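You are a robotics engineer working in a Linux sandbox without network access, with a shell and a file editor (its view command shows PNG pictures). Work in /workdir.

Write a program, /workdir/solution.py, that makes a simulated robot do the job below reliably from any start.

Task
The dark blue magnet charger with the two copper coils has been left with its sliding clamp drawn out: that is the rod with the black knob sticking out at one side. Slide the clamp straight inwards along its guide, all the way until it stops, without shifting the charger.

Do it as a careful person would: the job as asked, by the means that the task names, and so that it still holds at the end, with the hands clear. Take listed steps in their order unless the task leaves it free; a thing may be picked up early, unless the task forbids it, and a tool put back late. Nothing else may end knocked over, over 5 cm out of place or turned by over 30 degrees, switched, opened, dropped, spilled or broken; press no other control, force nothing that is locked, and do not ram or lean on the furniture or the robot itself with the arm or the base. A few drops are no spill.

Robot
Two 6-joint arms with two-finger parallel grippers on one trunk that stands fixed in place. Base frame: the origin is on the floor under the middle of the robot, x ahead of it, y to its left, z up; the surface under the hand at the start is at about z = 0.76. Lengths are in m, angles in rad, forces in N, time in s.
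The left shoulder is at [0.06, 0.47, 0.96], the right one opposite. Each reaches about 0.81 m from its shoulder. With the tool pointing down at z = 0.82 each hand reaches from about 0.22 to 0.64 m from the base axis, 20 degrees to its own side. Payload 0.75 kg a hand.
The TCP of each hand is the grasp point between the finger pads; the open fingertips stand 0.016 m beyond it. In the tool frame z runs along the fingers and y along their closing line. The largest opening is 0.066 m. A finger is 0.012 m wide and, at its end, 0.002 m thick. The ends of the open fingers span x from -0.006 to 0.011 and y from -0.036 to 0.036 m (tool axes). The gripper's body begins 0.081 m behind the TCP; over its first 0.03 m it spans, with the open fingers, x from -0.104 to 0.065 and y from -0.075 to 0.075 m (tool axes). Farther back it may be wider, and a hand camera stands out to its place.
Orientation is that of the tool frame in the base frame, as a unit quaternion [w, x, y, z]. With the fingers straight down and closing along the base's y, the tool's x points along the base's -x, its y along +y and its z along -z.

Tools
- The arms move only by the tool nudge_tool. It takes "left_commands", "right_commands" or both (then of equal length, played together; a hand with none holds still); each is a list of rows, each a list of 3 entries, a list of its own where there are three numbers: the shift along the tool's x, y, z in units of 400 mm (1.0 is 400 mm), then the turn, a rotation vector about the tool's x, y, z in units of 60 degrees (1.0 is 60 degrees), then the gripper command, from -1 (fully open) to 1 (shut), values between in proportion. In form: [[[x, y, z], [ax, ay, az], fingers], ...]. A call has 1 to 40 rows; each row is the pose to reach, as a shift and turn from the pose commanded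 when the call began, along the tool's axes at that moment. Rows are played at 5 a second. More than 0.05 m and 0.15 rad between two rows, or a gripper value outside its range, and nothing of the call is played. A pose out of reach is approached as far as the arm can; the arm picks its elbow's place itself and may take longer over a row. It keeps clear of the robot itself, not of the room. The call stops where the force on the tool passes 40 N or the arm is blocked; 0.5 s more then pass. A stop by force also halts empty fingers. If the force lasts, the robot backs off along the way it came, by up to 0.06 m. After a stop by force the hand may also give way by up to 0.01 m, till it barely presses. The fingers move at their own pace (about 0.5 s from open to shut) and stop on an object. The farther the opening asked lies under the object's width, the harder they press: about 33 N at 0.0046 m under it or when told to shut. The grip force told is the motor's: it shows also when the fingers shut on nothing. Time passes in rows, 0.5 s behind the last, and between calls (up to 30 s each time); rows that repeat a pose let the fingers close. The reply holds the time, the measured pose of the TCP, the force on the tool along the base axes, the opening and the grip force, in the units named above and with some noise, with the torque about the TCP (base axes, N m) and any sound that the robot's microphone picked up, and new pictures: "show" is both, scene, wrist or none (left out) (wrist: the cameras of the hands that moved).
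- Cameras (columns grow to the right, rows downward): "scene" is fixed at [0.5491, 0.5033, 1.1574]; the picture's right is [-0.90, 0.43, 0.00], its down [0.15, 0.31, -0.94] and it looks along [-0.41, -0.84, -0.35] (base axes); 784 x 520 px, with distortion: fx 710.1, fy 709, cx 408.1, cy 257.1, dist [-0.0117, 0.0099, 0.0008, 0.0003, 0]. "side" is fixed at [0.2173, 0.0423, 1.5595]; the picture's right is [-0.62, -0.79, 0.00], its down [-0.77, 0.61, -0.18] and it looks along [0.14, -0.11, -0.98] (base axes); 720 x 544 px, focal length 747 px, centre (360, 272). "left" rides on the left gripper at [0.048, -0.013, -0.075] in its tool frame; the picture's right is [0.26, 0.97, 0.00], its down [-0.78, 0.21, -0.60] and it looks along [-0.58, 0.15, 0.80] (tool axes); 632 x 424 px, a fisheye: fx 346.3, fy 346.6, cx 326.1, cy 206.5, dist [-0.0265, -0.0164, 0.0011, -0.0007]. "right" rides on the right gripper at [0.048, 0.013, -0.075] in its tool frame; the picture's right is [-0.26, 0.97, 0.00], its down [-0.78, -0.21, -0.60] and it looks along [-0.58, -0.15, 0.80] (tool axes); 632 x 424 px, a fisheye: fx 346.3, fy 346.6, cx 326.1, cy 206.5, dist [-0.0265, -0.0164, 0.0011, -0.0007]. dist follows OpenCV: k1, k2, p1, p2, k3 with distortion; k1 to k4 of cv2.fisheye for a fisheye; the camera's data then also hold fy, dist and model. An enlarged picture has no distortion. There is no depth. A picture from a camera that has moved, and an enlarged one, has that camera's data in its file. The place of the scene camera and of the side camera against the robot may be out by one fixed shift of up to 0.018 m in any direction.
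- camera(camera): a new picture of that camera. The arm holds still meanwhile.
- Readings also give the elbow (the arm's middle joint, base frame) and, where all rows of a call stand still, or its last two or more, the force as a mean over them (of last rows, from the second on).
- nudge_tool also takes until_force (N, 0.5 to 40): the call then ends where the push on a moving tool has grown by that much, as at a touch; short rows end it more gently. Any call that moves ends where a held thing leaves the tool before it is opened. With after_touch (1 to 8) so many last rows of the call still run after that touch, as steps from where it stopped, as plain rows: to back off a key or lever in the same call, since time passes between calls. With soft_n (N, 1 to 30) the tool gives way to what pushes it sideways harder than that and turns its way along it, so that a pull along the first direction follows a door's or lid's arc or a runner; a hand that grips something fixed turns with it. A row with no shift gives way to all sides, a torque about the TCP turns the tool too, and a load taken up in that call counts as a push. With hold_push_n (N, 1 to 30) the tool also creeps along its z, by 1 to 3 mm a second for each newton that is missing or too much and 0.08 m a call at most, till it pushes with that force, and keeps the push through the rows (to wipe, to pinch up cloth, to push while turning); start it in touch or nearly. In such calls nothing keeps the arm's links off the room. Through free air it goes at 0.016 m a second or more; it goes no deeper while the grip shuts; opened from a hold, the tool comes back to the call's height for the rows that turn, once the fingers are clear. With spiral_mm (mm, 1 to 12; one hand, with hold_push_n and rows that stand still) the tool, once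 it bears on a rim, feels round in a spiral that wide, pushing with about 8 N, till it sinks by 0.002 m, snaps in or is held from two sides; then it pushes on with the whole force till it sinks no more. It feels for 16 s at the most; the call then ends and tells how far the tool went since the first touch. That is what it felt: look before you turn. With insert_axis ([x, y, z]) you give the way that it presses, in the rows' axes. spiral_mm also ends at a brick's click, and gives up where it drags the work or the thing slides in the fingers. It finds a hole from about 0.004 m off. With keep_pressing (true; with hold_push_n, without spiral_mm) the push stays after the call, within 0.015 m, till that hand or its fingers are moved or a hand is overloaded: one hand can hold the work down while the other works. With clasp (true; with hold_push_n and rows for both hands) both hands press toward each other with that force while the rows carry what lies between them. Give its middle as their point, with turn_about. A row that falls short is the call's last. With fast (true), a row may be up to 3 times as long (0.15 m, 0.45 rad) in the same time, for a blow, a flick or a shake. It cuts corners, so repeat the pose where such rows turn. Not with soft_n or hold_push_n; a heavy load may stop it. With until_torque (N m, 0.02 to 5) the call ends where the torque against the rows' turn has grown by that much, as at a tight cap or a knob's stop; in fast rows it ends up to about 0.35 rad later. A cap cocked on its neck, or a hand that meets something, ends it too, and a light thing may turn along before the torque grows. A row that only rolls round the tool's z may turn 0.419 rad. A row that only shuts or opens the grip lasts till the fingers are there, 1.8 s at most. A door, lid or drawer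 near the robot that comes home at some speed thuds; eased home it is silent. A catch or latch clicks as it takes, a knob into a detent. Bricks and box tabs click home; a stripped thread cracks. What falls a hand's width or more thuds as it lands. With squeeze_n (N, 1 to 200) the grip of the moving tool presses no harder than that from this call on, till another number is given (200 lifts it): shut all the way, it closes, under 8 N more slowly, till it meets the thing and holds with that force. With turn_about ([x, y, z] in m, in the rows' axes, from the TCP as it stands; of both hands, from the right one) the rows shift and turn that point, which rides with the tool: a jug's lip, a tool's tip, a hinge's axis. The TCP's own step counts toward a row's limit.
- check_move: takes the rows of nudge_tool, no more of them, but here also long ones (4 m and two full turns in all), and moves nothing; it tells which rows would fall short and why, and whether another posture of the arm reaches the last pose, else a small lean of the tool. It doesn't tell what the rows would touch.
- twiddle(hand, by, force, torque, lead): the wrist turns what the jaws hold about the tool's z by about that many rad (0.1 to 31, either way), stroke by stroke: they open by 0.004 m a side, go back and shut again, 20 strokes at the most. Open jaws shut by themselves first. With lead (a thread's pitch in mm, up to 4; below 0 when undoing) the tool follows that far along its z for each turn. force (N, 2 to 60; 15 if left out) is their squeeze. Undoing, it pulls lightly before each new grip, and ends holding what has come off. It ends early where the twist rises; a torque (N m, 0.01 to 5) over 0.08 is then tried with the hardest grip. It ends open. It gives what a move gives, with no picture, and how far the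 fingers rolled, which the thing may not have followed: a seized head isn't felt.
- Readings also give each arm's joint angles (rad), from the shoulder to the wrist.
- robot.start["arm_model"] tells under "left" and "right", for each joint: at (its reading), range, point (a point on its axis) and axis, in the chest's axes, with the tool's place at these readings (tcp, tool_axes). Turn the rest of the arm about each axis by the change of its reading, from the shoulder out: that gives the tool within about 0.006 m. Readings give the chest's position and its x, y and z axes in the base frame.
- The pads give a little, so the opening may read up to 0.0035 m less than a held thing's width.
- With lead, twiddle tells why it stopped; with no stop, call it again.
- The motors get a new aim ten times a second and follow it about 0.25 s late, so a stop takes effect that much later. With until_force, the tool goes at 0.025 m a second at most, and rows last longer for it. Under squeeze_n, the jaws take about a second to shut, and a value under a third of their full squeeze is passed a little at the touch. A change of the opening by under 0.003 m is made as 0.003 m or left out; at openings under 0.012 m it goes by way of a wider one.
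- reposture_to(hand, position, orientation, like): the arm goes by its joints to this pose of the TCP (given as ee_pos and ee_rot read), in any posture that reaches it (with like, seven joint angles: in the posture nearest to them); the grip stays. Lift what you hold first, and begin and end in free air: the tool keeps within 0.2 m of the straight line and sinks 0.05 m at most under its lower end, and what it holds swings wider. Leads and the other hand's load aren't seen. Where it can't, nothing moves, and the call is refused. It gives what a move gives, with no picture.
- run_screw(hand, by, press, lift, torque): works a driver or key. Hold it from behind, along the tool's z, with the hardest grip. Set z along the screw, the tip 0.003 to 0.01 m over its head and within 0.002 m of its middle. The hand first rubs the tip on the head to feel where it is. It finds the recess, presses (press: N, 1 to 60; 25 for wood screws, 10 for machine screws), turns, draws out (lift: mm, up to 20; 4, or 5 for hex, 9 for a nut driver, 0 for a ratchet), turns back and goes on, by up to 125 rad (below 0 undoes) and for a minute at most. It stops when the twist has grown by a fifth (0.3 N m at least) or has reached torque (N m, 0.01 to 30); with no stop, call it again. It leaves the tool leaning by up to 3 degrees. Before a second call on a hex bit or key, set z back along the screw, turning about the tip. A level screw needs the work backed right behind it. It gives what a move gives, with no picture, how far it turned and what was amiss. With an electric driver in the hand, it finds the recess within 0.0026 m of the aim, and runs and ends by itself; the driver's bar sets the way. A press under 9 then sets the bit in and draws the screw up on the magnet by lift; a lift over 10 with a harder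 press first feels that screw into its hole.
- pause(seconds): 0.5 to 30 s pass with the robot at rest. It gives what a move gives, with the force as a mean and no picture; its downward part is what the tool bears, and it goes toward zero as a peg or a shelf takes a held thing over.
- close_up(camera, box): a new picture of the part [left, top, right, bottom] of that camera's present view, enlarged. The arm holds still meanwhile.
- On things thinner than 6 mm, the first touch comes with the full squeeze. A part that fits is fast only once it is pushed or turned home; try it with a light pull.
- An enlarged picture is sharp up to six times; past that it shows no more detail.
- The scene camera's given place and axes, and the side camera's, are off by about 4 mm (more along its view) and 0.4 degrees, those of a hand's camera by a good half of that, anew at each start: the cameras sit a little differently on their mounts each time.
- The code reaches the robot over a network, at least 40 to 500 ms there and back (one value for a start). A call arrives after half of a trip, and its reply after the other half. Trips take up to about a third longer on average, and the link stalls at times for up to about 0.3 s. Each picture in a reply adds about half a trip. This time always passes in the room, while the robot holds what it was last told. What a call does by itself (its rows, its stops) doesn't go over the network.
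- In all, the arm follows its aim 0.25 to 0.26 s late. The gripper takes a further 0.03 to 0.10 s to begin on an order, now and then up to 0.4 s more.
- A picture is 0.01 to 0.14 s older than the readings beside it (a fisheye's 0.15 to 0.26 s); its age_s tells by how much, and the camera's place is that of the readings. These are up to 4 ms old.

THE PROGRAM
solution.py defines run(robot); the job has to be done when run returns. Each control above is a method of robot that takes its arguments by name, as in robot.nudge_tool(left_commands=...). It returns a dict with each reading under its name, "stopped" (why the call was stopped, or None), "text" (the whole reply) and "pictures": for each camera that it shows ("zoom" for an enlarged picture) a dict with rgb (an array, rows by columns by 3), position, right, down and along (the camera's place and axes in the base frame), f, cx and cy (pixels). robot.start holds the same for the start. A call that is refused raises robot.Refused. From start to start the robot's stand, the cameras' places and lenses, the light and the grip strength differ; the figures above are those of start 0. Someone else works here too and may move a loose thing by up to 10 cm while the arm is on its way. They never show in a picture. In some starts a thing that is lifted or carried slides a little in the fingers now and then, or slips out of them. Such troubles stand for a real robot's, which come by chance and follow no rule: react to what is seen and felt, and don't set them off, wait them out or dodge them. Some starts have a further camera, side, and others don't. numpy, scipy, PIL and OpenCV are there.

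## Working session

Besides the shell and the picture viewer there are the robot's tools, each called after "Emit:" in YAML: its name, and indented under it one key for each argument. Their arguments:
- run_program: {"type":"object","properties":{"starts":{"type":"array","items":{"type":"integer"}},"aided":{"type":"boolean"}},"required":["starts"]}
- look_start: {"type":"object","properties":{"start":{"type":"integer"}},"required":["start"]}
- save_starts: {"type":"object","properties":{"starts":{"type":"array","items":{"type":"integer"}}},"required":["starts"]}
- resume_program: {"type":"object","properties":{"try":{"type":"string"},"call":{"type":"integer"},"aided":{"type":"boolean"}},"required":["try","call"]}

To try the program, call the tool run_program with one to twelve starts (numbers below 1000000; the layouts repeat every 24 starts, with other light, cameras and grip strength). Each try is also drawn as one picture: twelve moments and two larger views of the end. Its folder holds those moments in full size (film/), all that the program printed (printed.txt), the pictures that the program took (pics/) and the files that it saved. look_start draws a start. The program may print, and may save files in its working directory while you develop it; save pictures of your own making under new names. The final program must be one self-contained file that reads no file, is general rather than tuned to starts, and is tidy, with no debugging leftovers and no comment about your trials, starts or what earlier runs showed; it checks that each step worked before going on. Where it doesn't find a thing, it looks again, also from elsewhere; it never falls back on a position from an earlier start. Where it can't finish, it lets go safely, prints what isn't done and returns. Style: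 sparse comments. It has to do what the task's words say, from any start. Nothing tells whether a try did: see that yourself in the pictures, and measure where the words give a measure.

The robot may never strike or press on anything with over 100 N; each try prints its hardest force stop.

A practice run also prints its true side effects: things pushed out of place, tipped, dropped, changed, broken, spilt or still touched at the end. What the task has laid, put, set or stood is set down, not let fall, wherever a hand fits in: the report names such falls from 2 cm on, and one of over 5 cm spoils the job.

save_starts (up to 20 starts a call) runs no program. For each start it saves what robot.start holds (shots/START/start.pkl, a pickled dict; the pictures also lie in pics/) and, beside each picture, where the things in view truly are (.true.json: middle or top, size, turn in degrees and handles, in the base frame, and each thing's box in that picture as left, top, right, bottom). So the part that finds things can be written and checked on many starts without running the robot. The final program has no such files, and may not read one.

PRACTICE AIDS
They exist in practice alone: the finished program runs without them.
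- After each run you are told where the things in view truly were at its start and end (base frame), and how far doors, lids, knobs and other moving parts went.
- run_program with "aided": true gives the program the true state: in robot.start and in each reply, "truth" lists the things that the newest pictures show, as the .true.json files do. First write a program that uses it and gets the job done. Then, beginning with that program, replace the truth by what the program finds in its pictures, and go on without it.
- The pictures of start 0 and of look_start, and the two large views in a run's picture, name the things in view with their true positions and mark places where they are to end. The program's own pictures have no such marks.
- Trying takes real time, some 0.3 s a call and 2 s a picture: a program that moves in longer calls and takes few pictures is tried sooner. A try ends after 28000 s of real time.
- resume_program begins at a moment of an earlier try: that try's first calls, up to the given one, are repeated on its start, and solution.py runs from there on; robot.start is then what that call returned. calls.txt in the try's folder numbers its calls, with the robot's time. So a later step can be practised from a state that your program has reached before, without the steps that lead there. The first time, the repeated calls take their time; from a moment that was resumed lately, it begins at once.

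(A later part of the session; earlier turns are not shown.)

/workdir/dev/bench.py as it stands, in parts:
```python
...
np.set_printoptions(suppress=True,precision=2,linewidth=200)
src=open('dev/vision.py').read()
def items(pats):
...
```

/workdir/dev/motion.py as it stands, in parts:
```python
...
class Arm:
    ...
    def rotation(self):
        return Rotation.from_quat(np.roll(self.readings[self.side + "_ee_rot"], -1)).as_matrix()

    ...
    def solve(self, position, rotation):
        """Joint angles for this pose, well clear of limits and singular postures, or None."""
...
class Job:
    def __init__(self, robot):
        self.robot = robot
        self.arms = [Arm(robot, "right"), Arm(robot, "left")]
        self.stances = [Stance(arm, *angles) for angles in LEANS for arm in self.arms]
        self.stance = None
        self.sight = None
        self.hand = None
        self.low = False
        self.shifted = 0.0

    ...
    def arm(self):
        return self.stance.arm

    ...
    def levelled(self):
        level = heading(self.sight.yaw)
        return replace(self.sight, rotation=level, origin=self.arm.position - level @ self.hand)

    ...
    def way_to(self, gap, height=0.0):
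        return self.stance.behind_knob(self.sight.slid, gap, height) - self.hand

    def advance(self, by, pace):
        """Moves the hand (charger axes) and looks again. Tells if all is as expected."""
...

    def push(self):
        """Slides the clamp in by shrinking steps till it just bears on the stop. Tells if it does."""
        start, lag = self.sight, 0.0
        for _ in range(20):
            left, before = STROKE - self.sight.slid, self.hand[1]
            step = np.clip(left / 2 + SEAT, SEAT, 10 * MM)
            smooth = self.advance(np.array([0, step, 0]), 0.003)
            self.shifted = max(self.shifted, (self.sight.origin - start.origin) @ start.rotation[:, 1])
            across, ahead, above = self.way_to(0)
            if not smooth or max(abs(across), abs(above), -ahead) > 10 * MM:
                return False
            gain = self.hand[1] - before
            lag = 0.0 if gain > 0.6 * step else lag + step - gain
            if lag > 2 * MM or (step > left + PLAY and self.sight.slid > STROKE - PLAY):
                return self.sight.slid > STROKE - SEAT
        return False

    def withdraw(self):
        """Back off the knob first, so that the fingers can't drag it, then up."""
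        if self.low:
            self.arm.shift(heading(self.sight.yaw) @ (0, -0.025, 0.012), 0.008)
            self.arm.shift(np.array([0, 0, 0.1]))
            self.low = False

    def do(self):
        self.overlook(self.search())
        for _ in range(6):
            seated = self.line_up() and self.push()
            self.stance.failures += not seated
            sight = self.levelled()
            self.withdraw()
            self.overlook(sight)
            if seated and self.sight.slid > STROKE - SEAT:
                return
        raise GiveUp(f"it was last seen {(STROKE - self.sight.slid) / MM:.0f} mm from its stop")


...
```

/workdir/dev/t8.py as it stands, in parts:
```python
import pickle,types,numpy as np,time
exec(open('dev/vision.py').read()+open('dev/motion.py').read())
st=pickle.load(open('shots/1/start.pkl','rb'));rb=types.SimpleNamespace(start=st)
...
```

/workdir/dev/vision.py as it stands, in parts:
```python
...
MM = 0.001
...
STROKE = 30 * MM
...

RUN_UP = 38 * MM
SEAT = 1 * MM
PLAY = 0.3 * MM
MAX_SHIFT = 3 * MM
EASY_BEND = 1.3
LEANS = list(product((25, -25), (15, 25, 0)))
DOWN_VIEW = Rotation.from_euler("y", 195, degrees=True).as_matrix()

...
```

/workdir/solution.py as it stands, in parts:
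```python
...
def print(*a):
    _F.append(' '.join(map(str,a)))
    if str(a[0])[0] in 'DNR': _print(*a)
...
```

```bash
cd /workdir; python3 - <<'E'
def rep(s,a,b):
    assert a in s,a
    return s.replace(a,b)
v=open('dev/vision.py').read()
v=rep(v,'''RUN_UP = 38 * MM
SEAT = 1 * MM
PLAY = 0.3 * MM
MAX_SHIFT = 3 * MM
EASY_BEND = 1.3
LEANS = list(product((25, -25), (15, 25, 0)))
''','''RUN_UP = 38 * MM
LEAST_STEP = 0.7 * MM
AT_STOP, NEAR_STOP = STROKE - 0.4 * MM, STROKE - MM
MAX_SHIFT = 3 * MM
EASY_BEND = 1.3
TILTS = list(product((25, -25), (15, 25, 0)))  # degrees: lean across the rod, rake along it
''')
open('dev/vision.py','w').write(v)
m=open('dev/motion.py').read()
m=rep(m,"for angles in LEANS","for angles in TILTS")
a=m.index('    def push(self');b=m.index('    def withdraw(self')
m=m[:a]+'''    def push(self):
        """Slides the clamp in by shrinking steps till it bears on the stop. Tells if it does."""
        start, lag = self.sight, 0.0
        for _ in range(30):
            slid, hand = self.sight.slid, self.hand[1]
            step = np.clip((STROKE - slid) / 2 + LEAST_STEP, LEAST_STEP, 10 * MM)
            smooth = self.advance(np.array([0, step, 0]), 0.003)
            shift = (self.sight.origin - start.origin) @ start.rotation[:, 1]
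            self.shifted = max(self.shifted, shift)
            across, ahead, above = self.way_to(0)
            if not smooth or max(abs(across), abs(above), -ahead) > 10 * MM:
                return False
            gain = self.hand[1] - hand
            lag = 0.0 if gain > 0.6 * step else lag + step - gain
            if lag > 2 * MM or min(slid, self.sight.slid) > AT_STOP:
                return self.sight.slid > NEAR_STOP
        return False

'''+m[b:]
m=rep(m,"            self.stance.failures += not seated\n","            if not seated:\n                self.stance.failures += 1\n")
m=rep(m,"self.sight.slid > STROKE - SEAT","self.sight.slid > NEAR_STOP")
open('dev/motion.py','w').write(m)
E
cat dev/vision.py dev/motion.py > solution.py; awk 'length>100{print FILENAME": "FNR": "length}' solution.py; python3 -m pyflakes solution.py 2>&1 | head; sed -n '1,36p;/^class GiveUp/,$p' solution.py
```

```text
solution.py: 148: 101
solution.py: 168: 101
solution.py: 313: 101
solution.py: 403: 101
solution.py: 561: 102
python3.13: No module named pyflakes
"""Slides the magnet charger's clamp in to its stop with the shut fingers of one hand.

A model of the charger is fitted to the pictures. The hand's own camera measures the clamp's
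travel after every step, so the push ends at the stop and does not carry the charger along.
"""
from dataclasses import dataclass, replace
from itertools import product

import cv2
import numpy as np
from scipy.spatial import ConvexHull
from scipy.spatial.transform import Rotation

# Charger frame: origin in the middle of the top face, z up, the clamp slides in along y.
MM = 0.001
TOP_Z = 0.76 + 58 * MM
STROKE = 30 * MM
KNOB_FACE = np.array([24, -102, 11]) * MM

RUN_UP = 38 * MM
LEAST_STEP = 0.7 * MM
AT_STOP, NEAR_STOP = STROKE - 0.4 * MM, STROKE - MM
MAX_SHIFT = 3 * MM
EASY_BEND = 1.3
TILTS = list(product((25, -25), (15, 25, 0)))  # degrees: lean across the rod, rake along it
DOWN_VIEW = Rotation.from_euler("y", 195, degrees=True).as_matrix()

FIND_MATCH, TRACK_MATCH, CLAMP_MATCH = 0.5, 0.33, 0.45
ROUGH = (np.radians(6), 12 * MM)
BLUE, COPPER, RED = (-0.8, 0, 0.3), (1, -0.3, -0.7), (1, -1, 0)
LIGHT = (0.33, 0.33, 0.33)


class Part:
    """A convex piece of the charger (sizes in mm), and how its outline stands out."""

class GiveUp(Exception):
    pass


class Arm:
    """One arm's model and moves. Moves go by the readings, as the joints trail their command."""

    def __init__(self, robot, side):
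        self.robot, self.side, self.readings = robot, side, robot.start
        self.outward = 1 if side == "left" else -1
        model = robot.start["arm_model"][side]
        chest, origin = np.array(robot.start["chest axes"]).T, robot.start["chest position"]
        self.joints = np.linalg.norm(model["axis"], axis=1) > 0.5
        self.home, self.limits, points, axes = (
            np.array(model[key])[self.joints] for key in ("at", "range", "point", "axis"))
        self.pivots, self.axes = points @ chest.T + origin, axes @ chest.T
        self.tcp, self.tool = chest @ model["tcp"] + origin, chest @ np.transpose(model["tool_axes"])

    @property
    def position(self):
        return np.array(self.readings[self.side + "_ee_pos"])

    @property
    def rotation(self):
        return Rotation.from_quat(np.roll(self.readings[self.side + "_ee_rot"], -1)).as_matrix()

    def forward(self, angles):
        turn, shift, axes, pivots = np.eye(3), np.zeros(3), [], []
        for axis, pivot, change in zip(self.axes, self.pivots, angles - self.home):
            axes.append(turn @ axis)
            pivots.append(turn @ pivot + shift)
            joint = Rotation.from_rotvec(axis * change).as_matrix()
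            shift, turn = shift + turn @ (pivot - joint @ pivot), turn @ joint
        tcp = turn @ self.tcp + shift
        return tcp, turn @ self.tool, np.hstack([np.cross(axes, tcp - pivots), axes]).T

    def solve(self, position, rotation):
        """Joint angles for this pose, well clear of limits and singular postures, or None."""
        for roll in (0, -2, 2):
            angles = np.r_[self.home[:5], roll]
            for _ in range(40):
                tcp, tool, jacobian = self.forward(angles)
                miss = np.r_[position - tcp, Rotation.from_matrix(rotation @ tool.T).as_rotvec()]
                step = np.linalg.solve(jacobian.T @ jacobian + 1e-5 * np.eye(6), jacobian.T @ miss)
                if abs(miss).max() < 1e-3:
                    room = abs(angles[:, None] - self.limits).min()
                    if room > 0.15 and angles[2] > 0.6 and angles[4] > 0.3:
                        return angles
                    break
                angles = np.clip(angles + step / max(1, abs(step).max() / 0.4), *self.limits.T)
        return None

    def shift(self, by, pace=0.025):
        """A straight move with the fingers shut, pace m to a row. Tells if it ran through."""
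        count = int(np.clip(np.ceil(np.linalg.norm(by) / pace), 1, 39))
        way = self.rotation.T @ by / 0.4
        rows = [[(way * min(i / count, 1)).tolist(), [0, 0, 0], 1] for i in range(1, count + 2)]
        self.readings = self.robot.nudge_tool(**{self.side + "_commands": rows})
        return self.readings["stopped"] is None

    def travel(self, position, rotation):
        """Goes through free air to any pose and shuts the fingers. Tells if it got there."""
        angles = self.solve(position, rotation)
        if angles is None:
            return False
        like = np.zeros(len(self.joints))
        like[self.joints] = angles
        try:
            self.readings = self.robot.reposture_to(
                hand=self.side, position=position.tolist(), like=like.tolist(),
                orientation=np.roll(Rotation.from_matrix(rotation).as_quat(), 1).tolist())
        except self.robot.Refused:
            return False
        self.shift(np.zeros(3))
        return np.linalg.norm(self.position - position) < 0.04

    def park(self):
        spot = np.array([0.28, 0.36 * self.outward, 1.08])
        if np.linalg.norm(self.position - spot) > 0.04:
            self.shift(spot - self.position)

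    def view(self):
        picture = self.robot.camera(camera=self.side)["pictures"][self.side]
        covered = FINGERS * (-self.outward, 1) * picture["f"] + (picture["cx"], picture["cy"])
        return View(picture, covered)


class Stance:
    """How a hand stands to the charger: shut fingers behind the knob, camera over the jaws."""

    def __init__(self, arm, lean, rake):
        self.arm, self.failures = arm, 0
        side = np.sign(lean)
        tilt = Rotation.from_euler("xy", [rake, -lean], degrees=True).as_matrix()
        self.tool = tilt @ np.diag([side, -side, -1])
        self.pad = self.tool @ (np.array([2, -6 * side, 6]) * MM)
        gaze = self.tool @ (-0.28 - 0.04 * side * arm.outward, -0.37 * side, 0.9)
        self.lookout = -0.27 * gaze - self.tool @ (0.048, 0, -0.075)

    def behind_knob(self, slid, gap=0.0, height=0.0):
        return KNOB_FACE + (0, slid - gap, height) - self.pad

    def ease(self, sight):
        """The elbow's least bend on the way, 0 if out of reach; a straight arm pushes roughly."""
        level = heading(sight.yaw)
        spots = self.behind_knob(STROKE), self.behind_knob(0, RUN_UP), self.lookout
        postures = [self.arm.solve(sight.origin + level @ spot, level @ self.tool) for spot in spots]
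        return min(0 if angles is None else min(angles[2], EASY_BEND) for angles in postures)


class Job:
    def __init__(self, robot):
        self.robot = robot
        self.arms = [Arm(robot, "right"), Arm(robot, "left")]
        self.stances = [Stance(arm, *angles) for angles in TILTS for arm in self.arms]
        self.stance = None
        self.sight = None
        self.hand = None
        self.low = False
        self.shifted = 0.0

    @property
    def arm(self):
        return self.stance.arm

    def search(self):
        """Finds the charger roughly: with the fixed cameras, then from over the table."""
        for name in ("scene", "side"):
            if name in self.robot.start["pictures"]:
                sight = View(self.robot.camera(camera=name)["pictures"][name]).find()
                if sight:
                    return sight
        for arm in self.arms:
            arm.park()
        for y, x in product((0.12, 0.3, 0.0), (0.3, 0.42, 0.22)):
            for arm in self.arms:
                if arm.travel(np.array([x, y * arm.outward, 1.06]), DOWN_VIEW):
                    sight = arm.view().find()
                    arm.park()
                    if sight:
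                        return sight
        raise GiveUp("the charger was not found")

    def note(self, sight):
        """Takes over a hand camera's sighting; it gives the TCP's true place on the charger."""
        self.sight = sight
        self.hand = (self.arm.position - sight.origin) @ sight.rotation

    def levelled(self):
        level = heading(self.sight.yaw)
        return replace(self.sight, rotation=level, origin=self.arm.position - level @ self.hand)

    def take_stance(self, sight):
        """Goes to the lookout of the easiest stance, passing over those that have failed."""
        level = heading(sight.yaw)
        ease = {stance: stance.ease(sight) for stance in self.stances}
        for stance in sorted(filter(ease.get, ease), key=lambda s: 0.25 * s.failures - ease[s]):
            for arm in self.arms:
                if arm is not stance.arm:
                    arm.park()
            if stance.arm.travel(sight.origin + level @ stance.lookout, level @ stance.tool):
                self.stance = stance
                return
        raise GiveUp("neither hand can reach the knob")

    def overlook(self, sight):
        """Gets a clear view of the charger, wherever it is now, from a hand that can reach it."""
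        for _ in range(6):
            self.take_stance(sight)
            seen = self.arm.view().find(sight)
            if seen is None:
                self.stance.failures += 1
                self.arm.park()
                sight = self.search()
                continue
            self.note(seen)
            before, sight = sight, self.levelled()
            if (np.linalg.norm(sight.origin - before.origin) < 0.035
                    and np.cos(sight.yaw - before.yaw) > np.cos(np.radians(10))):
                if seen.clamp_match > CLAMP_MATCH:
                    return
                self.stance.failures += 1
        raise GiveUp("no clear view of it")

    def way_to(self, gap, height=0.0):
        return self.stance.behind_knob(self.sight.slid, gap, height) - self.hand

    def advance(self, by, pace):
        """Moves the hand (charger axes) and looks again. Tells if all is as expected."""
        level, start = heading(self.sight.yaw), self.arm.position
        smooth = self.arm.shift(level @ by, pace)
        self.hand = self.hand + (self.arm.position - start) @ level
        guess = replace(self.sight, origin=self.arm.position - self.sight.rotation @ self.hand)
        doubt = np.radians(0.7), 3.5 * MM + 0.04 * np.linalg.norm(by)
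        pushed = max(0, -self.way_to(12 * MM)[1])
        seen = self.arm.view().fit(guess, doubt, (guess.slid, min(guess.slid + pushed, STROKE)))
        if seen.match < TRACK_MATCH or (pushed and seen.clamp_match < CLAMP_MATCH):
            return False
        self.note(seen if pushed else replace(seen, slid=guess.slid))
        return smooth

    def line_up(self):
        """Lowers the fingers behind the knob, takes up the joints' slack and centres them on it."""
        self.low = True
        if not (self.advance(self.way_to(RUN_UP, 0.05), 0.02)
                and self.advance(self.way_to(RUN_UP, 0.003), 0.01)
                and self.advance(np.array([0, 0.015, 0]), 0.005)):
            return False
        for _ in range(4):
            if not self.advance(self.way_to(0.013), 0.005):
                return False
            across, _, above = self.way_to(0)
            if abs(across) < 4 * MM and -4 * MM < above < 7 * MM:
                return True
        return False

    def push(self):
        """Slides the clamp in by shrinking steps till it bears on the stop. Tells if it does."""
        start, lag = self.sight, 0.0
        for _ in range(30):
            slid, hand = self.sight.slid, self.hand[1]
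            step = np.clip((STROKE - slid) / 2 + LEAST_STEP, LEAST_STEP, 10 * MM)
            smooth = self.advance(np.array([0, step, 0]), 0.003)
            shift = (self.sight.origin - start.origin) @ start.rotation[:, 1]
            self.shifted = max(self.shifted, shift)
            across, ahead, above = self.way_to(0)
            if not smooth or max(abs(across), abs(above), -ahead) > 10 * MM:
                return False
            gain = self.hand[1] - hand
            lag = 0.0 if gain > 0.6 * step else lag + step - gain
            if lag > 2 * MM or min(slid, self.sight.slid) > AT_STOP:
                return self.sight.slid > NEAR_STOP
        return False

    def withdraw(self):
        """Back off the knob first, so that the fingers can't drag it, then up."""
        if self.low:
            self.arm.shift(heading(self.sight.yaw) @ (0, -0.025, 0.012), 0.008)
            self.arm.shift(np.array([0, 0, 0.1]))
            self.low = False

    def do(self):
        self.overlook(self.search())
        for _ in range(6):
            seated = self.line_up() and self.push()
            if not seated:
                self.stance.failures += 1
            sight = self.levelled()
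            self.withdraw()
            self.overlook(sight)
            if seated and self.sight.slid > NEAR_STOP:
                return
        raise GiveUp(f"it was last seen {(STROKE - self.sight.slid) / MM:.0f} mm from its stop")


def run(robot):
    job = Job(robot)
    try:
        job.do()
    except (GiveUp, robot.Refused) as reason:
        job.withdraw()
        print(f"Not done, the clamp could not be confirmed at its stop: {reason}.")
        return
    if job.shifted > MAX_SHIFT:
        print(f"Not done as asked: the clamp is in, but the charger moved {job.shifted / MM:.0f} mm.")
    else:
        print("Done: the clamp is in at its stop, the charger has stayed and the hands are clear.")
```

```bash
cd /workdir && wc -l solution.py dev/vision.py dev/motion.py && cat dev/vision.py
```

```text
  563 solution.py
  294 dev/vision.py
  269 dev/motion.py
 1126 total
"""Slides the magnet charger's clamp in to its stop with the shut fingers of one hand.

A model of the charger is fitted to the pictures. The hand's own camera measures the clamp's
travel after every step, so the push ends at the stop and does not carry the charger along.
"""
from dataclasses import dataclass, replace
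from itertools import product

import cv2
import numpy as np
from scipy.spatial import ConvexHull
from scipy.spatial.transform import Rotation

# Charger frame: origin in the middle of the top face, z up, the clamp slides in along y.
MM = 0.001
TOP_Z = 0.76 + 58 * MM
STROKE = 30 * MM
KNOB_FACE = np.array([24, -102, 11]) * MM

RUN_UP = 38 * MM
LEAST_STEP = 0.7 * MM
AT_STOP, NEAR_STOP = STROKE - 0.4 * MM, STROKE - MM
MAX_SHIFT = 3 * MM
EASY_BEND = 1.3
TILTS = list(product((25, -25), (15, 25, 0)))  # degrees: lean across the rod, rake along it
DOWN_VIEW = Rotation.from_euler("y", 195, degrees=True).as_matrix()

FIND_MATCH, TRACK_MATCH, CLAMP_MATCH = 0.5, 0.33, 0.45
ROUGH = (np.radians(6), 12 * MM)
BLUE, COPPER, RED = (-0.8, 0, 0.3), (1, -0.3, -0.7), (1, -1, 0)
LIGHT = (0.33, 0.33, 0.33)


class Part:
    """A convex piece of the charger (sizes in mm), and how its outline stands out."""

    def __init__(self, x, y, z, radius=0, axis=None, tint=None, signed=True, slides=False):
        self.tint, self.signed, self.slides = tint, signed, slides
        span = np.array([x, y, z], float)
        half = (span[:, 1] - span[:, 0]) / 2
        signs = np.array(list(product((-1, 1), repeat=3)))
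        if axis is None:
            arc = np.array([v for v in product((0, 1, 2), repeat=3) if max(v) == 2], float)
            arc *= radius / np.linalg.norm(arc, axis=1, keepdims=True)
            points = (signs[:, None] * (half - radius + arc)).reshape(-1, 3)
        else:
            ring = [(np.cos(a), np.sin(a)) for a in np.arange(24) * np.pi / 12]
            points = np.array([np.insert(r, axis, end) for r in ring for end in (-1, 1)]) * half
        self.points = np.unique(points + span.mean(axis=1), axis=0) * MM
        self.faces = None
        if half.min() > 0:
            self.faces = np.unique(ConvexHull(self.points).equations.round(7), axis=0)

    def outline(self, eye, spacing):
        """Points on the silhouette seen from eye, and their anticlockwise tangents."""
        rays = self.points - eye
        ring = self.points[ConvexHull(rays[:, :2] / -rays[:, 2:]).vertices]
        ring = np.vstack([ring, ring[:1]])
        sides = np.diff(ring, axis=0)
        lengths = np.linalg.norm(sides, axis=1)
        ends = np.cumsum(lengths)
        along = np.arange(spacing / 2, ends[-1], spacing)
        i = np.searchsorted(ends, along)
        tangents = sides[i] / lengths[i, None]
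        return ring[i + 1] - tangents * (ends[i] - along)[:, None], tangents

    def hides(self, points, eye):
        at_eye = self.faces[:, :3] @ eye + self.faces[:, 3] + 0.3 * MM
        rate = (points - eye) @ self.faces[:, :3].T
        cross = -at_eye / np.where(rate == 0, 1e-12, rate)
        enter = np.where(rate < 0, cross, 0).max(axis=1)
        return enter < np.where(rate >= 0, cross, 1).min(axis=1).clip(max=1)


PARTS = [
    Part((-62, 62), (-65, 65), (-56, 0), radius=4, tint=BLUE),                       # housing
    Part((-42, -26), (-40, -24), (0, 5.2), axis=2, tint=RED),                        # button
    *(Part((11.2, 36.8), y, (-4.8, 20.8), axis=1, tint=COPPER)                       # coils
      for y in ((-53.2, -29), (31, 55.5))),
    *(Part((14, 34), y, (-2, 18), axis=1) for y in ((-56, -26), (28, 58))),          # cores
    *(Part((x - 2, x + 2), (y - 2, y + 2), (0, 0), axis=2, tint=LIGHT, signed=False)
      for x, y in product((-53.2, 53.2), (-56.1, 56.1))),                            # screws
    Part((49.3, 56.7), (-18, 18), (0, 0), tint=LIGHT),                               # lettering
    Part((-7.8, -4.1), (-23, 23), (0, 0), tint=LIGHT),
    Part((-35.9, -32.2), (-6, 42.3), (0, 0), tint=LIGHT),
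    Part((4.2, 43.8), (17.5, 25.8), (0, 13.8)),                                      # fixed jaw
    Part((4.2, 43.8), (17.5, 25.8), (13.8, 13.8), tint=LIGHT, signed=False),
    Part((4.2, 43.8), (-25.7, -17.4), (0, 13.8), slides=True),                       # sliding jaw
    Part((4.2, 43.8), (-25.7, -17.4), (13.8, 13.8), tint=LIGHT, signed=False, slides=True),
    Part((20, 28), (-88, -26), (4, 12), axis=1, slides=True),                        # rod and knob
    Part((14, 34), (-102, -88), (0.8, 21.8), radius=4, tint=LIGHT, signed=False, slides=True),
]

# What the shut fingers cover in the right hand's picture, in focal lengths from its centre.
FINGERS = np.array([(-0.01, -0.25), (0.35, -0.11), (0.49, -0.13), (0.62, -0.02), (0.68, 0.25),
                    (0.85, 0.9), (-0.75, 0.9), (-0.72, 0.2), (-0.64, 0.09), (-0.45, 0.06)])


def camera_axes(picture):
    return np.array([picture["right"], picture["down"], picture["along"]], float)


def project(picture, points):
    """Pixels of base-frame points; those behind the camera land far outside."""
    local = (points - picture["position"]) @ camera_axes(picture).T
    off_axis = np.maximum(np.hypot(local[..., 0], local[..., 1]), 1e-9)
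    angle = np.arctan2(off_axis, local[..., 2])
    k = picture.get("dist", np.zeros(4))
    if picture.get("model") == "fisheye":
        radius = angle * np.polyval([k[3], k[2], k[1], k[0], 1], angle ** 2)
    else:
        radius = np.tan(np.minimum(angle, 1.2))
        radius = radius * np.polyval([k[1], k[0], 1], radius ** 2)
    radius = np.where(angle < 1.2, radius, 10)
    focal = np.array([picture["f"], picture.get("fy", picture["f"])])
    return local[..., :2] * (radius / off_axis)[..., None] * focal + [picture["cx"], picture["cy"]]


def sample(image, pixels):
    return cv2.remap(image, pixels.astype(np.float32), None, cv2.INTER_LINEAR)


def heading(yaw):
    return Rotation.from_euler("z", yaw).as_matrix()


@dataclass
class Sighting:
    """The charger as one picture shows it."""
    rotation: np.ndarray
    origin: np.ndarray
    slid: float = 0.0
    match: float = 0.0
    clamp_match: float = 0.0

    @property
    def yaw(self):
        r = self.rotation
        return np.arctan2(r[1, 0] - r[0, 1], r[0, 0] + r[1, 1])


class View:
    """Finds the charger in one picture and fits its outlines."""

    def __init__(self, picture, blocked=()):
        self.picture = picture
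        self.rgb = picture["rgb"].astype(np.float32)
        self.colour = np.log((self.rgb + 60) / (300 - self.rgb))  # keeps contrast in shade and glare
        self.free = np.zeros(picture["rgb"].shape[:2], np.float32)
        self.free[3:-3, 3:-3] = 1
        if len(blocked):
            cv2.fillPoly(self.free, [np.int32(blocked)], 0)

    def candidates(self, count=3):
        """Matches a coloured plan of the charger against the picture laid flat."""
        cell, reach = 3 * MM, 30
        xs, ys = np.arange(0.05, 0.85, cell), np.arange(-0.7, 0.7, cell)
        pixels = project(self.picture, np.stack(
            np.broadcast_arrays(xs[None], ys[:, None], TOP_Z + 5 * MM), axis=-1))
        smooth = cv2.GaussianBlur(np.log(self.rgb + 12), (0, 0), 1.2)
        flat, free = sample(smooth, pixels), sample(self.free, pixels)
        flat = np.dstack([flat[..., 2] - flat[..., 0], 1.5 * (flat[..., 0] - flat[..., 1])])
        grid = np.arange(-reach, reach + 1) * cell / MM
        grid = np.stack(np.meshgrid(grid, grid), axis=-1)
        best, best_yaw = np.full(free.shape, -1.0), np.zeros(free.shape)

        def total(image, kernel):
            return cv2.filter2D(image, -1, kernel.astype(np.float32), borderType=cv2.BORDER_CONSTANT)

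        for yaw in np.radians(np.arange(0, 360, 7.5)):
            x, y = np.moveaxis(grid @ heading(yaw)[:2, :2], -1, 0)
            plan = np.zeros(x.shape + (2,)) + (-0.55, 0.25)
            plan[(abs(x) < 62) & (abs(y) < 65)] = (0.3, -0.25)
            plan[(abs(x - 24) < 20) & (abs(y) < 27)] = (-0.1, 0.05)
            coils = (abs(x - 24) < 14) & (abs(abs(y - 2) - 43) < 13)
            button = np.hypot(x + 34, y + 32) < 9
            plan[coils], plan[button] = (-0.9, 0.85), (-1.0, 1.5)
            weight = (np.maximum(abs(x), abs(y)) < 66) * (1.0 + 2 * coils + 6 * button)
            weight /= weight.sum()
            seen = np.maximum(total(free, weight), 1e-3)
            both = own = other = 0
            for c in range(2):
                a, b = flat[..., c] * free, plan[..., c]
                sum_a, sum_b = total(a, weight), total(free, weight * b)
                both += total(a, weight * b) - sum_a * sum_b / seen
                own += total(a * flat[..., c], weight) - sum_a ** 2 / seen
                other += total(free, weight * b * b) - sum_b ** 2 / seen
            score = both / np.sqrt((own.clip(0) + 0.02) * (other.clip(0) + 0.02)) * seen ** 0.25
            best_yaw[score > best] = yaw
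            best = np.maximum(best, score)
        found = []
        for _ in range(count):
            row, col = np.unravel_index(best.argmax(), best.shape)
            found.append(Sighting(heading(best_yaw[row, col]), np.array([xs[col], ys[row], TOP_Z])))
            cv2.circle(best, (int(col), int(row)), 8, -1.0, -1)
        return found

    def pixels(self, sight, points):
        return project(self.picture, points @ sight.rotation.T + sight.origin)

    def edges(self, sight, parts):
        """The visible outline points of these parts, with their outward normals in the picture."""
        eye = (self.picture["position"] - sight.origin) @ sight.rotation
        points, tangents, owners = [], [], []
        for part in parts:
            shift = np.array([0, sight.slid * part.slides, 0])
            on, along = part.outline(eye - shift, (4 if part is PARTS[0] else 2) * MM)
            points.append(on + shift)
            tangents.append(along)
            owners += [part] * len(on)
        points, tangents, owners = np.vstack(points), np.vstack(tangents), np.array(owners)
        at = self.pixels(sight, points)
        along = self.pixels(sight, points + 0.2 * MM * tangents) - at
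        normals = along[:, ::-1] * (-1, 1) / (np.linalg.norm(along, axis=1, keepdims=True) + 1e-9)
        keep = sample(self.free, at[None])[0] > 0.99
        for part in PARTS:
            if part.faces is not None:
                shift = np.array([0, sight.slid * part.slides, 0])
                keep[keep] = ~part.hides(points[keep] - shift, eye - shift)
        return points[keep], at[keep], normals[keep], owners[keep]

    def steps(self, at, normals, owners, reach):
        """For each outline point, the offset and strength of the likeliest colour step."""
        offsets = np.linspace(-reach, reach, 25)
        blur = max(0.8, reach / 10)
        pixels = at[:, None] + offsets[:, None] * normals[:, None]
        smooth = cv2.GaussianBlur(self.colour, (0, 0), blur)
        across = normals[:, None] * blur * 1.2
        change = sample(smooth, pixels - across) - sample(smooth, pixels + across)
        change = np.einsum("ijk,ik->ij", change, [part.tint for part in owners])
        change = np.where([[part.signed] for part in owners], change, abs(change))
        before, middle, after = change[:, :-2], change[:, 1:-1], change[:, 2:]
        peak = (middle > before) & (middle >= after) & (sample(self.free, pixels)[:, 1:-1] > 0.99)
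        bend = np.minimum(before + after - 2 * middle, -1e-9)
        where = offsets[1:-1] + reach / 24 * ((before - after) / bend).clip(-1, 1)
        strength = peak * middle.clip(0) ** 2 / (middle ** 2 + 0.12 ** 2)
        strength *= np.exp(-2 * (where / reach) ** 2)
        rows, pick = np.arange(len(at)), strength.argmax(axis=1)
        return where[rows, pick], strength[rows, pick]

    def support(self, sight, parts, reach):
        """How much of these parts' outline the picture bears out, from 0 to 1."""
        _, at, normals, owners = self.edges(sight, parts)
        return self.steps(at, normals, owners, reach)[1].sum() / (len(at) + 8) if len(at) else 0.0

    def refine(self, sight, parts, reach, guess, doubt):
        """One least-squares step on turn, shift and the clamp's travel, tied to the guess."""
        points, at, normals, owners = self.edges(sight, parts)
        if len(points) < 20:
            return sight
        offset, strength = self.steps(at, normals, owners, reach)
        axes = np.eye(3)
        motions = [np.cross(a, points) for a in axes] + list(axes)
        motions.append(np.outer([part.slides for part in owners], axes[1]))
        slope = np.stack([((self.pixels(sight, points + 1e-4 * m) - at) * normals).sum(axis=1)
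                          for m in motions], axis=1) / 1e-4
        back = np.r_[Rotation.from_matrix(sight.rotation.T @ guess.rotation).as_rotvec(),
                     (guess.origin - sight.origin) @ sight.rotation, 0]
        tie = (reach / np.r_[np.repeat(doubt, 3), 10 * MM]) ** 2
        step = np.zeros(7)
        for _ in range(4):
            weight = strength / (1 + ((offset - slope @ step) / (0.6 * reach)) ** 2)
            step = np.linalg.solve(slope.T * weight @ slope + np.diag(tie),
                                   slope.T @ (weight * offset) + tie * back)
        return Sighting(sight.rotation @ Rotation.from_rotvec(step[:3]).as_matrix(),
                        sight.origin + sight.rotation @ step[3:6], sight.slid + step[6])

    def fit(self, guess, doubt, travel=(0, STROKE)):
        """Fits the housing, then finds the clamp along its guide, then fits both.

        doubt says how far off the guess may be (rad, m), travel between what the clamp lies.
        """
        fixed = [part for part in PARTS if part.tint and not part.slides]
        moving = [part for part in PARTS if part.tint and part.slides]
        scale = self.picture["f"] / np.linalg.norm(guess.origin - self.picture["position"])
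        fine = max(3.0, scale * MM)
        tries = []
        for nudge in np.vstack([np.zeros(3), np.eye(3), -np.eye(3)]):
            sight = replace(guess, origin=guess.origin + nudge * doubt[1])
            for reach in np.geomspace(max(fine, doubt[1] * scale), fine, 7):
                sight = self.refine(sight, fixed, reach, guess, doubt)
            tries.append(sight)
        sight = max(tries, key=lambda option: self.support(option, fixed, fine))
        tries = [replace(sight, slid=s) for s in np.linspace(*travel, 2 + int(np.ptp(travel) / MM))]
        sight = max(tries, key=lambda option: self.support(option, moving, 1.3 * fine))
        for _ in range(3):
            sight = self.refine(sight, fixed + moving, 1.5 * fine, guess, doubt)
        return replace(sight, match=self.support(sight, fixed, fine),
                       clamp_match=self.support(sight, moving, fine))

    def find(self, *hints):
        fits = [self.fit(guess, ROUGH) for guess in (*hints, *self.candidates())]
        best = max(fits, key=lambda sight: sight.match)
        return best if best.match > FIND_MATCH else None
```

```bash
cd /workdir && cat dev/motion.py
```

```text
class GiveUp(Exception):
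    pass


class Arm:
    """One arm's model and moves. Moves go by the readings, as the joints trail their command."""

    def __init__(self, robot, side):
        self.robot, self.side, self.readings = robot, side, robot.start
        self.outward = 1 if side == "left" else -1
        model = robot.start["arm_model"][side]
        chest, origin = np.array(robot.start["chest axes"]).T, robot.start["chest position"]
        self.joints = np.linalg.norm(model["axis"], axis=1) > 0.5
        self.home, self.limits, points, axes = (
            np.array(model[key])[self.joints] for key in ("at", "range", "point", "axis"))
        self.pivots, self.axes = points @ chest.T + origin, axes @ chest.T
        self.tcp, self.tool = chest @ model["tcp"] + origin, chest @ np.transpose(model["tool_axes"])

    @property
    def position(self):
        return np.array(self.readings[self.side + "_ee_pos"])

    @property
    def rotation(self):
        return Rotation.from_quat(np.roll(self.readings[self.side + "_ee_rot"], -1)).as_matrix()

    def forward(self, angles):
        turn, shift, axes, pivots = np.eye(3), np.zeros(3), [], []
        for axis, pivot, change in zip(self.axes, self.pivots, angles - self.home):
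            axes.append(turn @ axis)
            pivots.append(turn @ pivot + shift)
            joint = Rotation.from_rotvec(axis * change).as_matrix()
            shift, turn = shift + turn @ (pivot - joint @ pivot), turn @ joint
        tcp = turn @ self.tcp + shift
        return tcp, turn @ self.tool, np.hstack([np.cross(axes, tcp - pivots), axes]).T

    def solve(self, position, rotation):
        """Joint angles for this pose, well clear of limits and singular postures, or None."""
        for roll in (0, -2, 2):
            angles = np.r_[self.home[:5], roll]
            for _ in range(40):
                tcp, tool, jacobian = self.forward(angles)
                miss = np.r_[position - tcp, Rotation.from_matrix(rotation @ tool.T).as_rotvec()]
                step = np.linalg.solve(jacobian.T @ jacobian + 1e-5 * np.eye(6), jacobian.T @ miss)
                if abs(miss).max() < 1e-3:
                    room = abs(angles[:, None] - self.limits).min()
                    if room > 0.15 and angles[2] > 0.6 and angles[4] > 0.3:
                        return angles
                    break
                angles = np.clip(angles + step / max(1, abs(step).max() / 0.4), *self.limits.T)
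        return None

    def shift(self, by, pace=0.025):
        """A straight move with the fingers shut, pace m to a row. Tells if it ran through."""
        count = int(np.clip(np.ceil(np.linalg.norm(by) / pace), 1, 39))
        way = self.rotation.T @ by / 0.4
        rows = [[(way * min(i / count, 1)).tolist(), [0, 0, 0], 1] for i in range(1, count + 2)]
        self.readings = self.robot.nudge_tool(**{self.side + "_commands": rows})
        return self.readings["stopped"] is None

    def travel(self, position, rotation):
        """Goes through free air to any pose and shuts the fingers. Tells if it got there."""
        angles = self.solve(position, rotation)
        if angles is None:
            return False
        like = np.zeros(len(self.joints))
        like[self.joints] = angles
        try:
            self.readings = self.robot.reposture_to(
                hand=self.side, position=position.tolist(), like=like.tolist(),
                orientation=np.roll(Rotation.from_matrix(rotation).as_quat(), 1).tolist())
        except self.robot.Refused:
            return False
        self.shift(np.zeros(3))
        return np.linalg.norm(self.position - position) < 0.04

    def park(self):
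        spot = np.array([0.28, 0.36 * self.outward, 1.08])
        if np.linalg.norm(self.position - spot) > 0.04:
            self.shift(spot - self.position)

    def view(self):
        picture = self.robot.camera(camera=self.side)["pictures"][self.side]
        covered = FINGERS * (-self.outward, 1) * picture["f"] + (picture["cx"], picture["cy"])
        return View(picture, covered)


class Stance:
    """How a hand stands to the charger: shut fingers behind the knob, camera over the jaws."""

    def __init__(self, arm, lean, rake):
        self.arm, self.failures = arm, 0
        side = np.sign(lean)
        tilt = Rotation.from_euler("xy", [rake, -lean], degrees=True).as_matrix()
        self.tool = tilt @ np.diag([side, -side, -1])
        self.pad = self.tool @ (np.array([2, -6 * side, 6]) * MM)
        gaze = self.tool @ (-0.28 - 0.04 * side * arm.outward, -0.37 * side, 0.9)
        self.lookout = -0.27 * gaze - self.tool @ (0.048, 0, -0.075)

    def behind_knob(self, slid, gap=0.0, height=0.0):
        return KNOB_FACE + (0, slid - gap, height) - self.pad

    def ease(self, sight):
        """The elbow's least bend on the way, 0 if out of reach; a straight arm pushes roughly."""
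        level = heading(sight.yaw)
        spots = self.behind_knob(STROKE), self.behind_knob(0, RUN_UP), self.lookout
        postures = [self.arm.solve(sight.origin + level @ spot, level @ self.tool) for spot in spots]
        return min(0 if angles is None else min(angles[2], EASY_BEND) for angles in postures)


class Job:
    def __init__(self, robot):
        self.robot = robot
        self.arms = [Arm(robot, "right"), Arm(robot, "left")]
        self.stances = [Stance(arm, *angles) for angles in TILTS for arm in self.arms]
        self.stance = None
        self.sight = None
        self.hand = None
        self.low = False
        self.shifted = 0.0

    @property
    def arm(self):
        return self.stance.arm

    def search(self):
        """Finds the charger roughly: with the fixed cameras, then from over the table."""
        for name in ("scene", "side"):
            if name in self.robot.start["pictures"]:
                sight = View(self.robot.camera(camera=name)["pictures"][name]).find()
                if sight:
                    return sight
        for arm in self.arms:
            arm.park()
        for y, x in product((0.12, 0.3, 0.0), (0.3, 0.42, 0.22)):
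            for arm in self.arms:
                if arm.travel(np.array([x, y * arm.outward, 1.06]), DOWN_VIEW):
                    sight = arm.view().find()
                    arm.park()
                    if sight:
                        return sight
        raise GiveUp("the charger was not found")

    def note(self, sight):
        """Takes over a hand camera's sighting; it gives the TCP's true place on the charger."""
        self.sight = sight
        self.hand = (self.arm.position - sight.origin) @ sight.rotation

    def levelled(self):
        level = heading(self.sight.yaw)
        return replace(self.sight, rotation=level, origin=self.arm.position - level @ self.hand)

    def take_stance(self, sight):
        """Goes to the lookout of the easiest stance, passing over those that have failed."""
        level = heading(sight.yaw)
        ease = {stance: stance.ease(sight) for stance in self.stances}
        for stance in sorted(filter(ease.get, ease), key=lambda s: 0.25 * s.failures - ease[s]):
            for arm in self.arms:
                if arm is not stance.arm:
                    arm.park()
            if stance.arm.travel(sight.origin + level @ stance.lookout, level @ stance.tool):
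                self.stance = stance
                return
        raise GiveUp("neither hand can reach the knob")

    def overlook(self, sight):
        """Gets a clear view of the charger, wherever it is now, from a hand that can reach it."""
        for _ in range(6):
            self.take_stance(sight)
            seen = self.arm.view().find(sight)
            if seen is None:
                self.stance.failures += 1
                self.arm.park()
                sight = self.search()
                continue
            self.note(seen)
            before, sight = sight, self.levelled()
            if (np.linalg.norm(sight.origin - before.origin) < 0.035
                    and np.cos(sight.yaw - before.yaw) > np.cos(np.radians(10))):
                if seen.clamp_match > CLAMP_MATCH:
                    return
                self.stance.failures += 1
        raise GiveUp("no clear view of it")

    def way_to(self, gap, height=0.0):
        return self.stance.behind_knob(self.sight.slid, gap, height) - self.hand

    def advance(self, by, pace):
        """Moves the hand (charger axes) and looks again. Tells if all is as expected."""
        level, start = heading(self.sight.yaw), self.arm.position
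        smooth = self.arm.shift(level @ by, pace)
        self.hand = self.hand + (self.arm.position - start) @ level
        guess = replace(self.sight, origin=self.arm.position - self.sight.rotation @ self.hand)
        doubt = np.radians(0.7), 3.5 * MM + 0.04 * np.linalg.norm(by)
        pushed = max(0, -self.way_to(12 * MM)[1])
        seen = self.arm.view().fit(guess, doubt, (guess.slid, min(guess.slid + pushed, STROKE)))
        if seen.match < TRACK_MATCH or (pushed and seen.clamp_match < CLAMP_MATCH):
            return False
        self.note(seen if pushed else replace(seen, slid=guess.slid))
        return smooth

    def line_up(self):
        """Lowers the fingers behind the knob, takes up the joints' slack and centres them on it."""
        self.low = True
        if not (self.advance(self.way_to(RUN_UP, 0.05), 0.02)
                and self.advance(self.way_to(RUN_UP, 0.003), 0.01)
                and self.advance(np.array([0, 0.015, 0]), 0.005)):
            return False
        for _ in range(4):
            if not self.advance(self.way_to(0.013), 0.005):
                return False
            across, _, above = self.way_to(0)
            if abs(across) < 4 * MM and -4 * MM < above < 7 * MM:
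                return True
        return False

    def push(self):
        """Slides the clamp in by shrinking steps till it bears on the stop. Tells if it does."""
        start, lag = self.sight, 0.0
        for _ in range(30):
            slid, hand = self.sight.slid, self.hand[1]
            step = np.clip((STROKE - slid) / 2 + LEAST_STEP, LEAST_STEP, 10 * MM)
            smooth = self.advance(np.array([0, step, 0]), 0.003)
            shift = (self.sight.origin - start.origin) @ start.rotation[:, 1]
            self.shifted = max(self.shifted, shift)
            across, ahead, above = self.way_to(0)
            if not smooth or max(abs(across), abs(above), -ahead) > 10 * MM:
                return False
            gain = self.hand[1] - hand
            lag = 0.0 if gain > 0.6 * step else lag + step - gain
            if lag > 2 * MM or min(slid, self.sight.slid) > AT_STOP:
                return self.sight.slid > NEAR_STOP
        return False

    def withdraw(self):
        """Back off the knob first, so that the fingers can't drag it, then up."""
        if self.low:
            self.arm.shift(heading(self.sight.yaw) @ (0, -0.025, 0.012), 0.008)
            self.arm.shift(np.array([0, 0, 0.1]))
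            self.low = False

    def do(self):
        self.overlook(self.search())
        for _ in range(6):
            seated = self.line_up() and self.push()
            if not seated:
                self.stance.failures += 1
            sight = self.levelled()
            self.withdraw()
            self.overlook(sight)
            if seated and self.sight.slid > NEAR_STOP:
                return
        raise GiveUp(f"it was last seen {(STROKE - self.sight.slid) / MM:.0f} mm from its stop")


def run(robot):
    job = Job(robot)
    try:
        job.do()
    except (GiveUp, robot.Refused) as reason:
        job.withdraw()
        print(f"Not done, the clamp could not be confirmed at its stop: {reason}.")
        return
    if job.shifted > MAX_SHIFT:
        print(f"Not done as asked: the clamp is in, but the charger moved {job.shifted / MM:.0f} mm.")
    else:
        print("Done: the clamp is in at its stop, the charger has stayed and the hands are clear.")
```

```bash
cd /workdir && python3 - <<'E'
import re
v=open('dev/vision.py').read(); m=open('dev/motion.py').read()
def rep(s,a,b):
    assert s.count(a)==1,a
    return s.replace(a,b)
v=rep(v,'''        self.colour = np.log((self.rgb + 60) / (300 - self.rgb))  # keeps contrast in shade and glare
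''','''        # Stretched at both ends, to keep contrast in shade and glare.
        self.colour = np.log((self.rgb + 60) / (300 - self.rgb))
''')
v=rep(v,'''            return cv2.filter2D(image, -1, kernel.astype(np.float32), borderType=cv2.BORDER_CONSTANT)
''','''            return cv2.filter2D(image, -1, np.float32(kernel), borderType=cv2.BORDER_CONSTANT)
''')
m=rep(m,'''        self.tcp, self.tool = chest @ model["tcp"] + origin, chest @ np.transpose(model["tool_axes"])
''','''        self.tcp = chest @ model["tcp"] + origin
        self.tool = chest @ np.transpose(model["tool_axes"])
''')
m=rep(m,'''        postures = [self.arm.solve(sight.origin + level @ spot, level @ self.tool) for spot in spots]
''','''        postures = [self.arm.solve(sight.origin + level @ at, level @ self.tool) for at in spots]
''')
m=rep(m,'''        print(f"Not done as asked: the clamp is in, but the charger moved {job.shifted / MM:.0f} mm.")
''','''        print(f"Not as asked: the clamp is in, but the charger moved {job.shifted / MM:.0f} mm.")
''')
m=rep(m,'''class Job:
    def __init__''','''class Job:
    """The steps of the job. hand is the TCP in the charger's frame; low, that it is at the knob."""

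    def __init__''')
m=rep(m,'''    def levelled(self):
''','''    def levelled(self):
        """The last sighting with the hand camera's tilt error taken out."""
''')
open('dev/vision.py','w').write(v); open('dev/motion.py','w').write(m)
E
cat dev/vision.py dev/motion.py > solution.py; awk 'length>100{print FILENAME": "FNR": "length}' solution.py; python3 -c "import ast;ast.parse(open('solution.py').read())"; python3 -m pyflakes solution.py 2>&1 | head; cp solution.py dev/final_v1.py; md5sum solution.py
```

```text
python3.13: No module named pyflakes
fc04d63c1988d6c0afc0522339a3e5fb  solution.py
```

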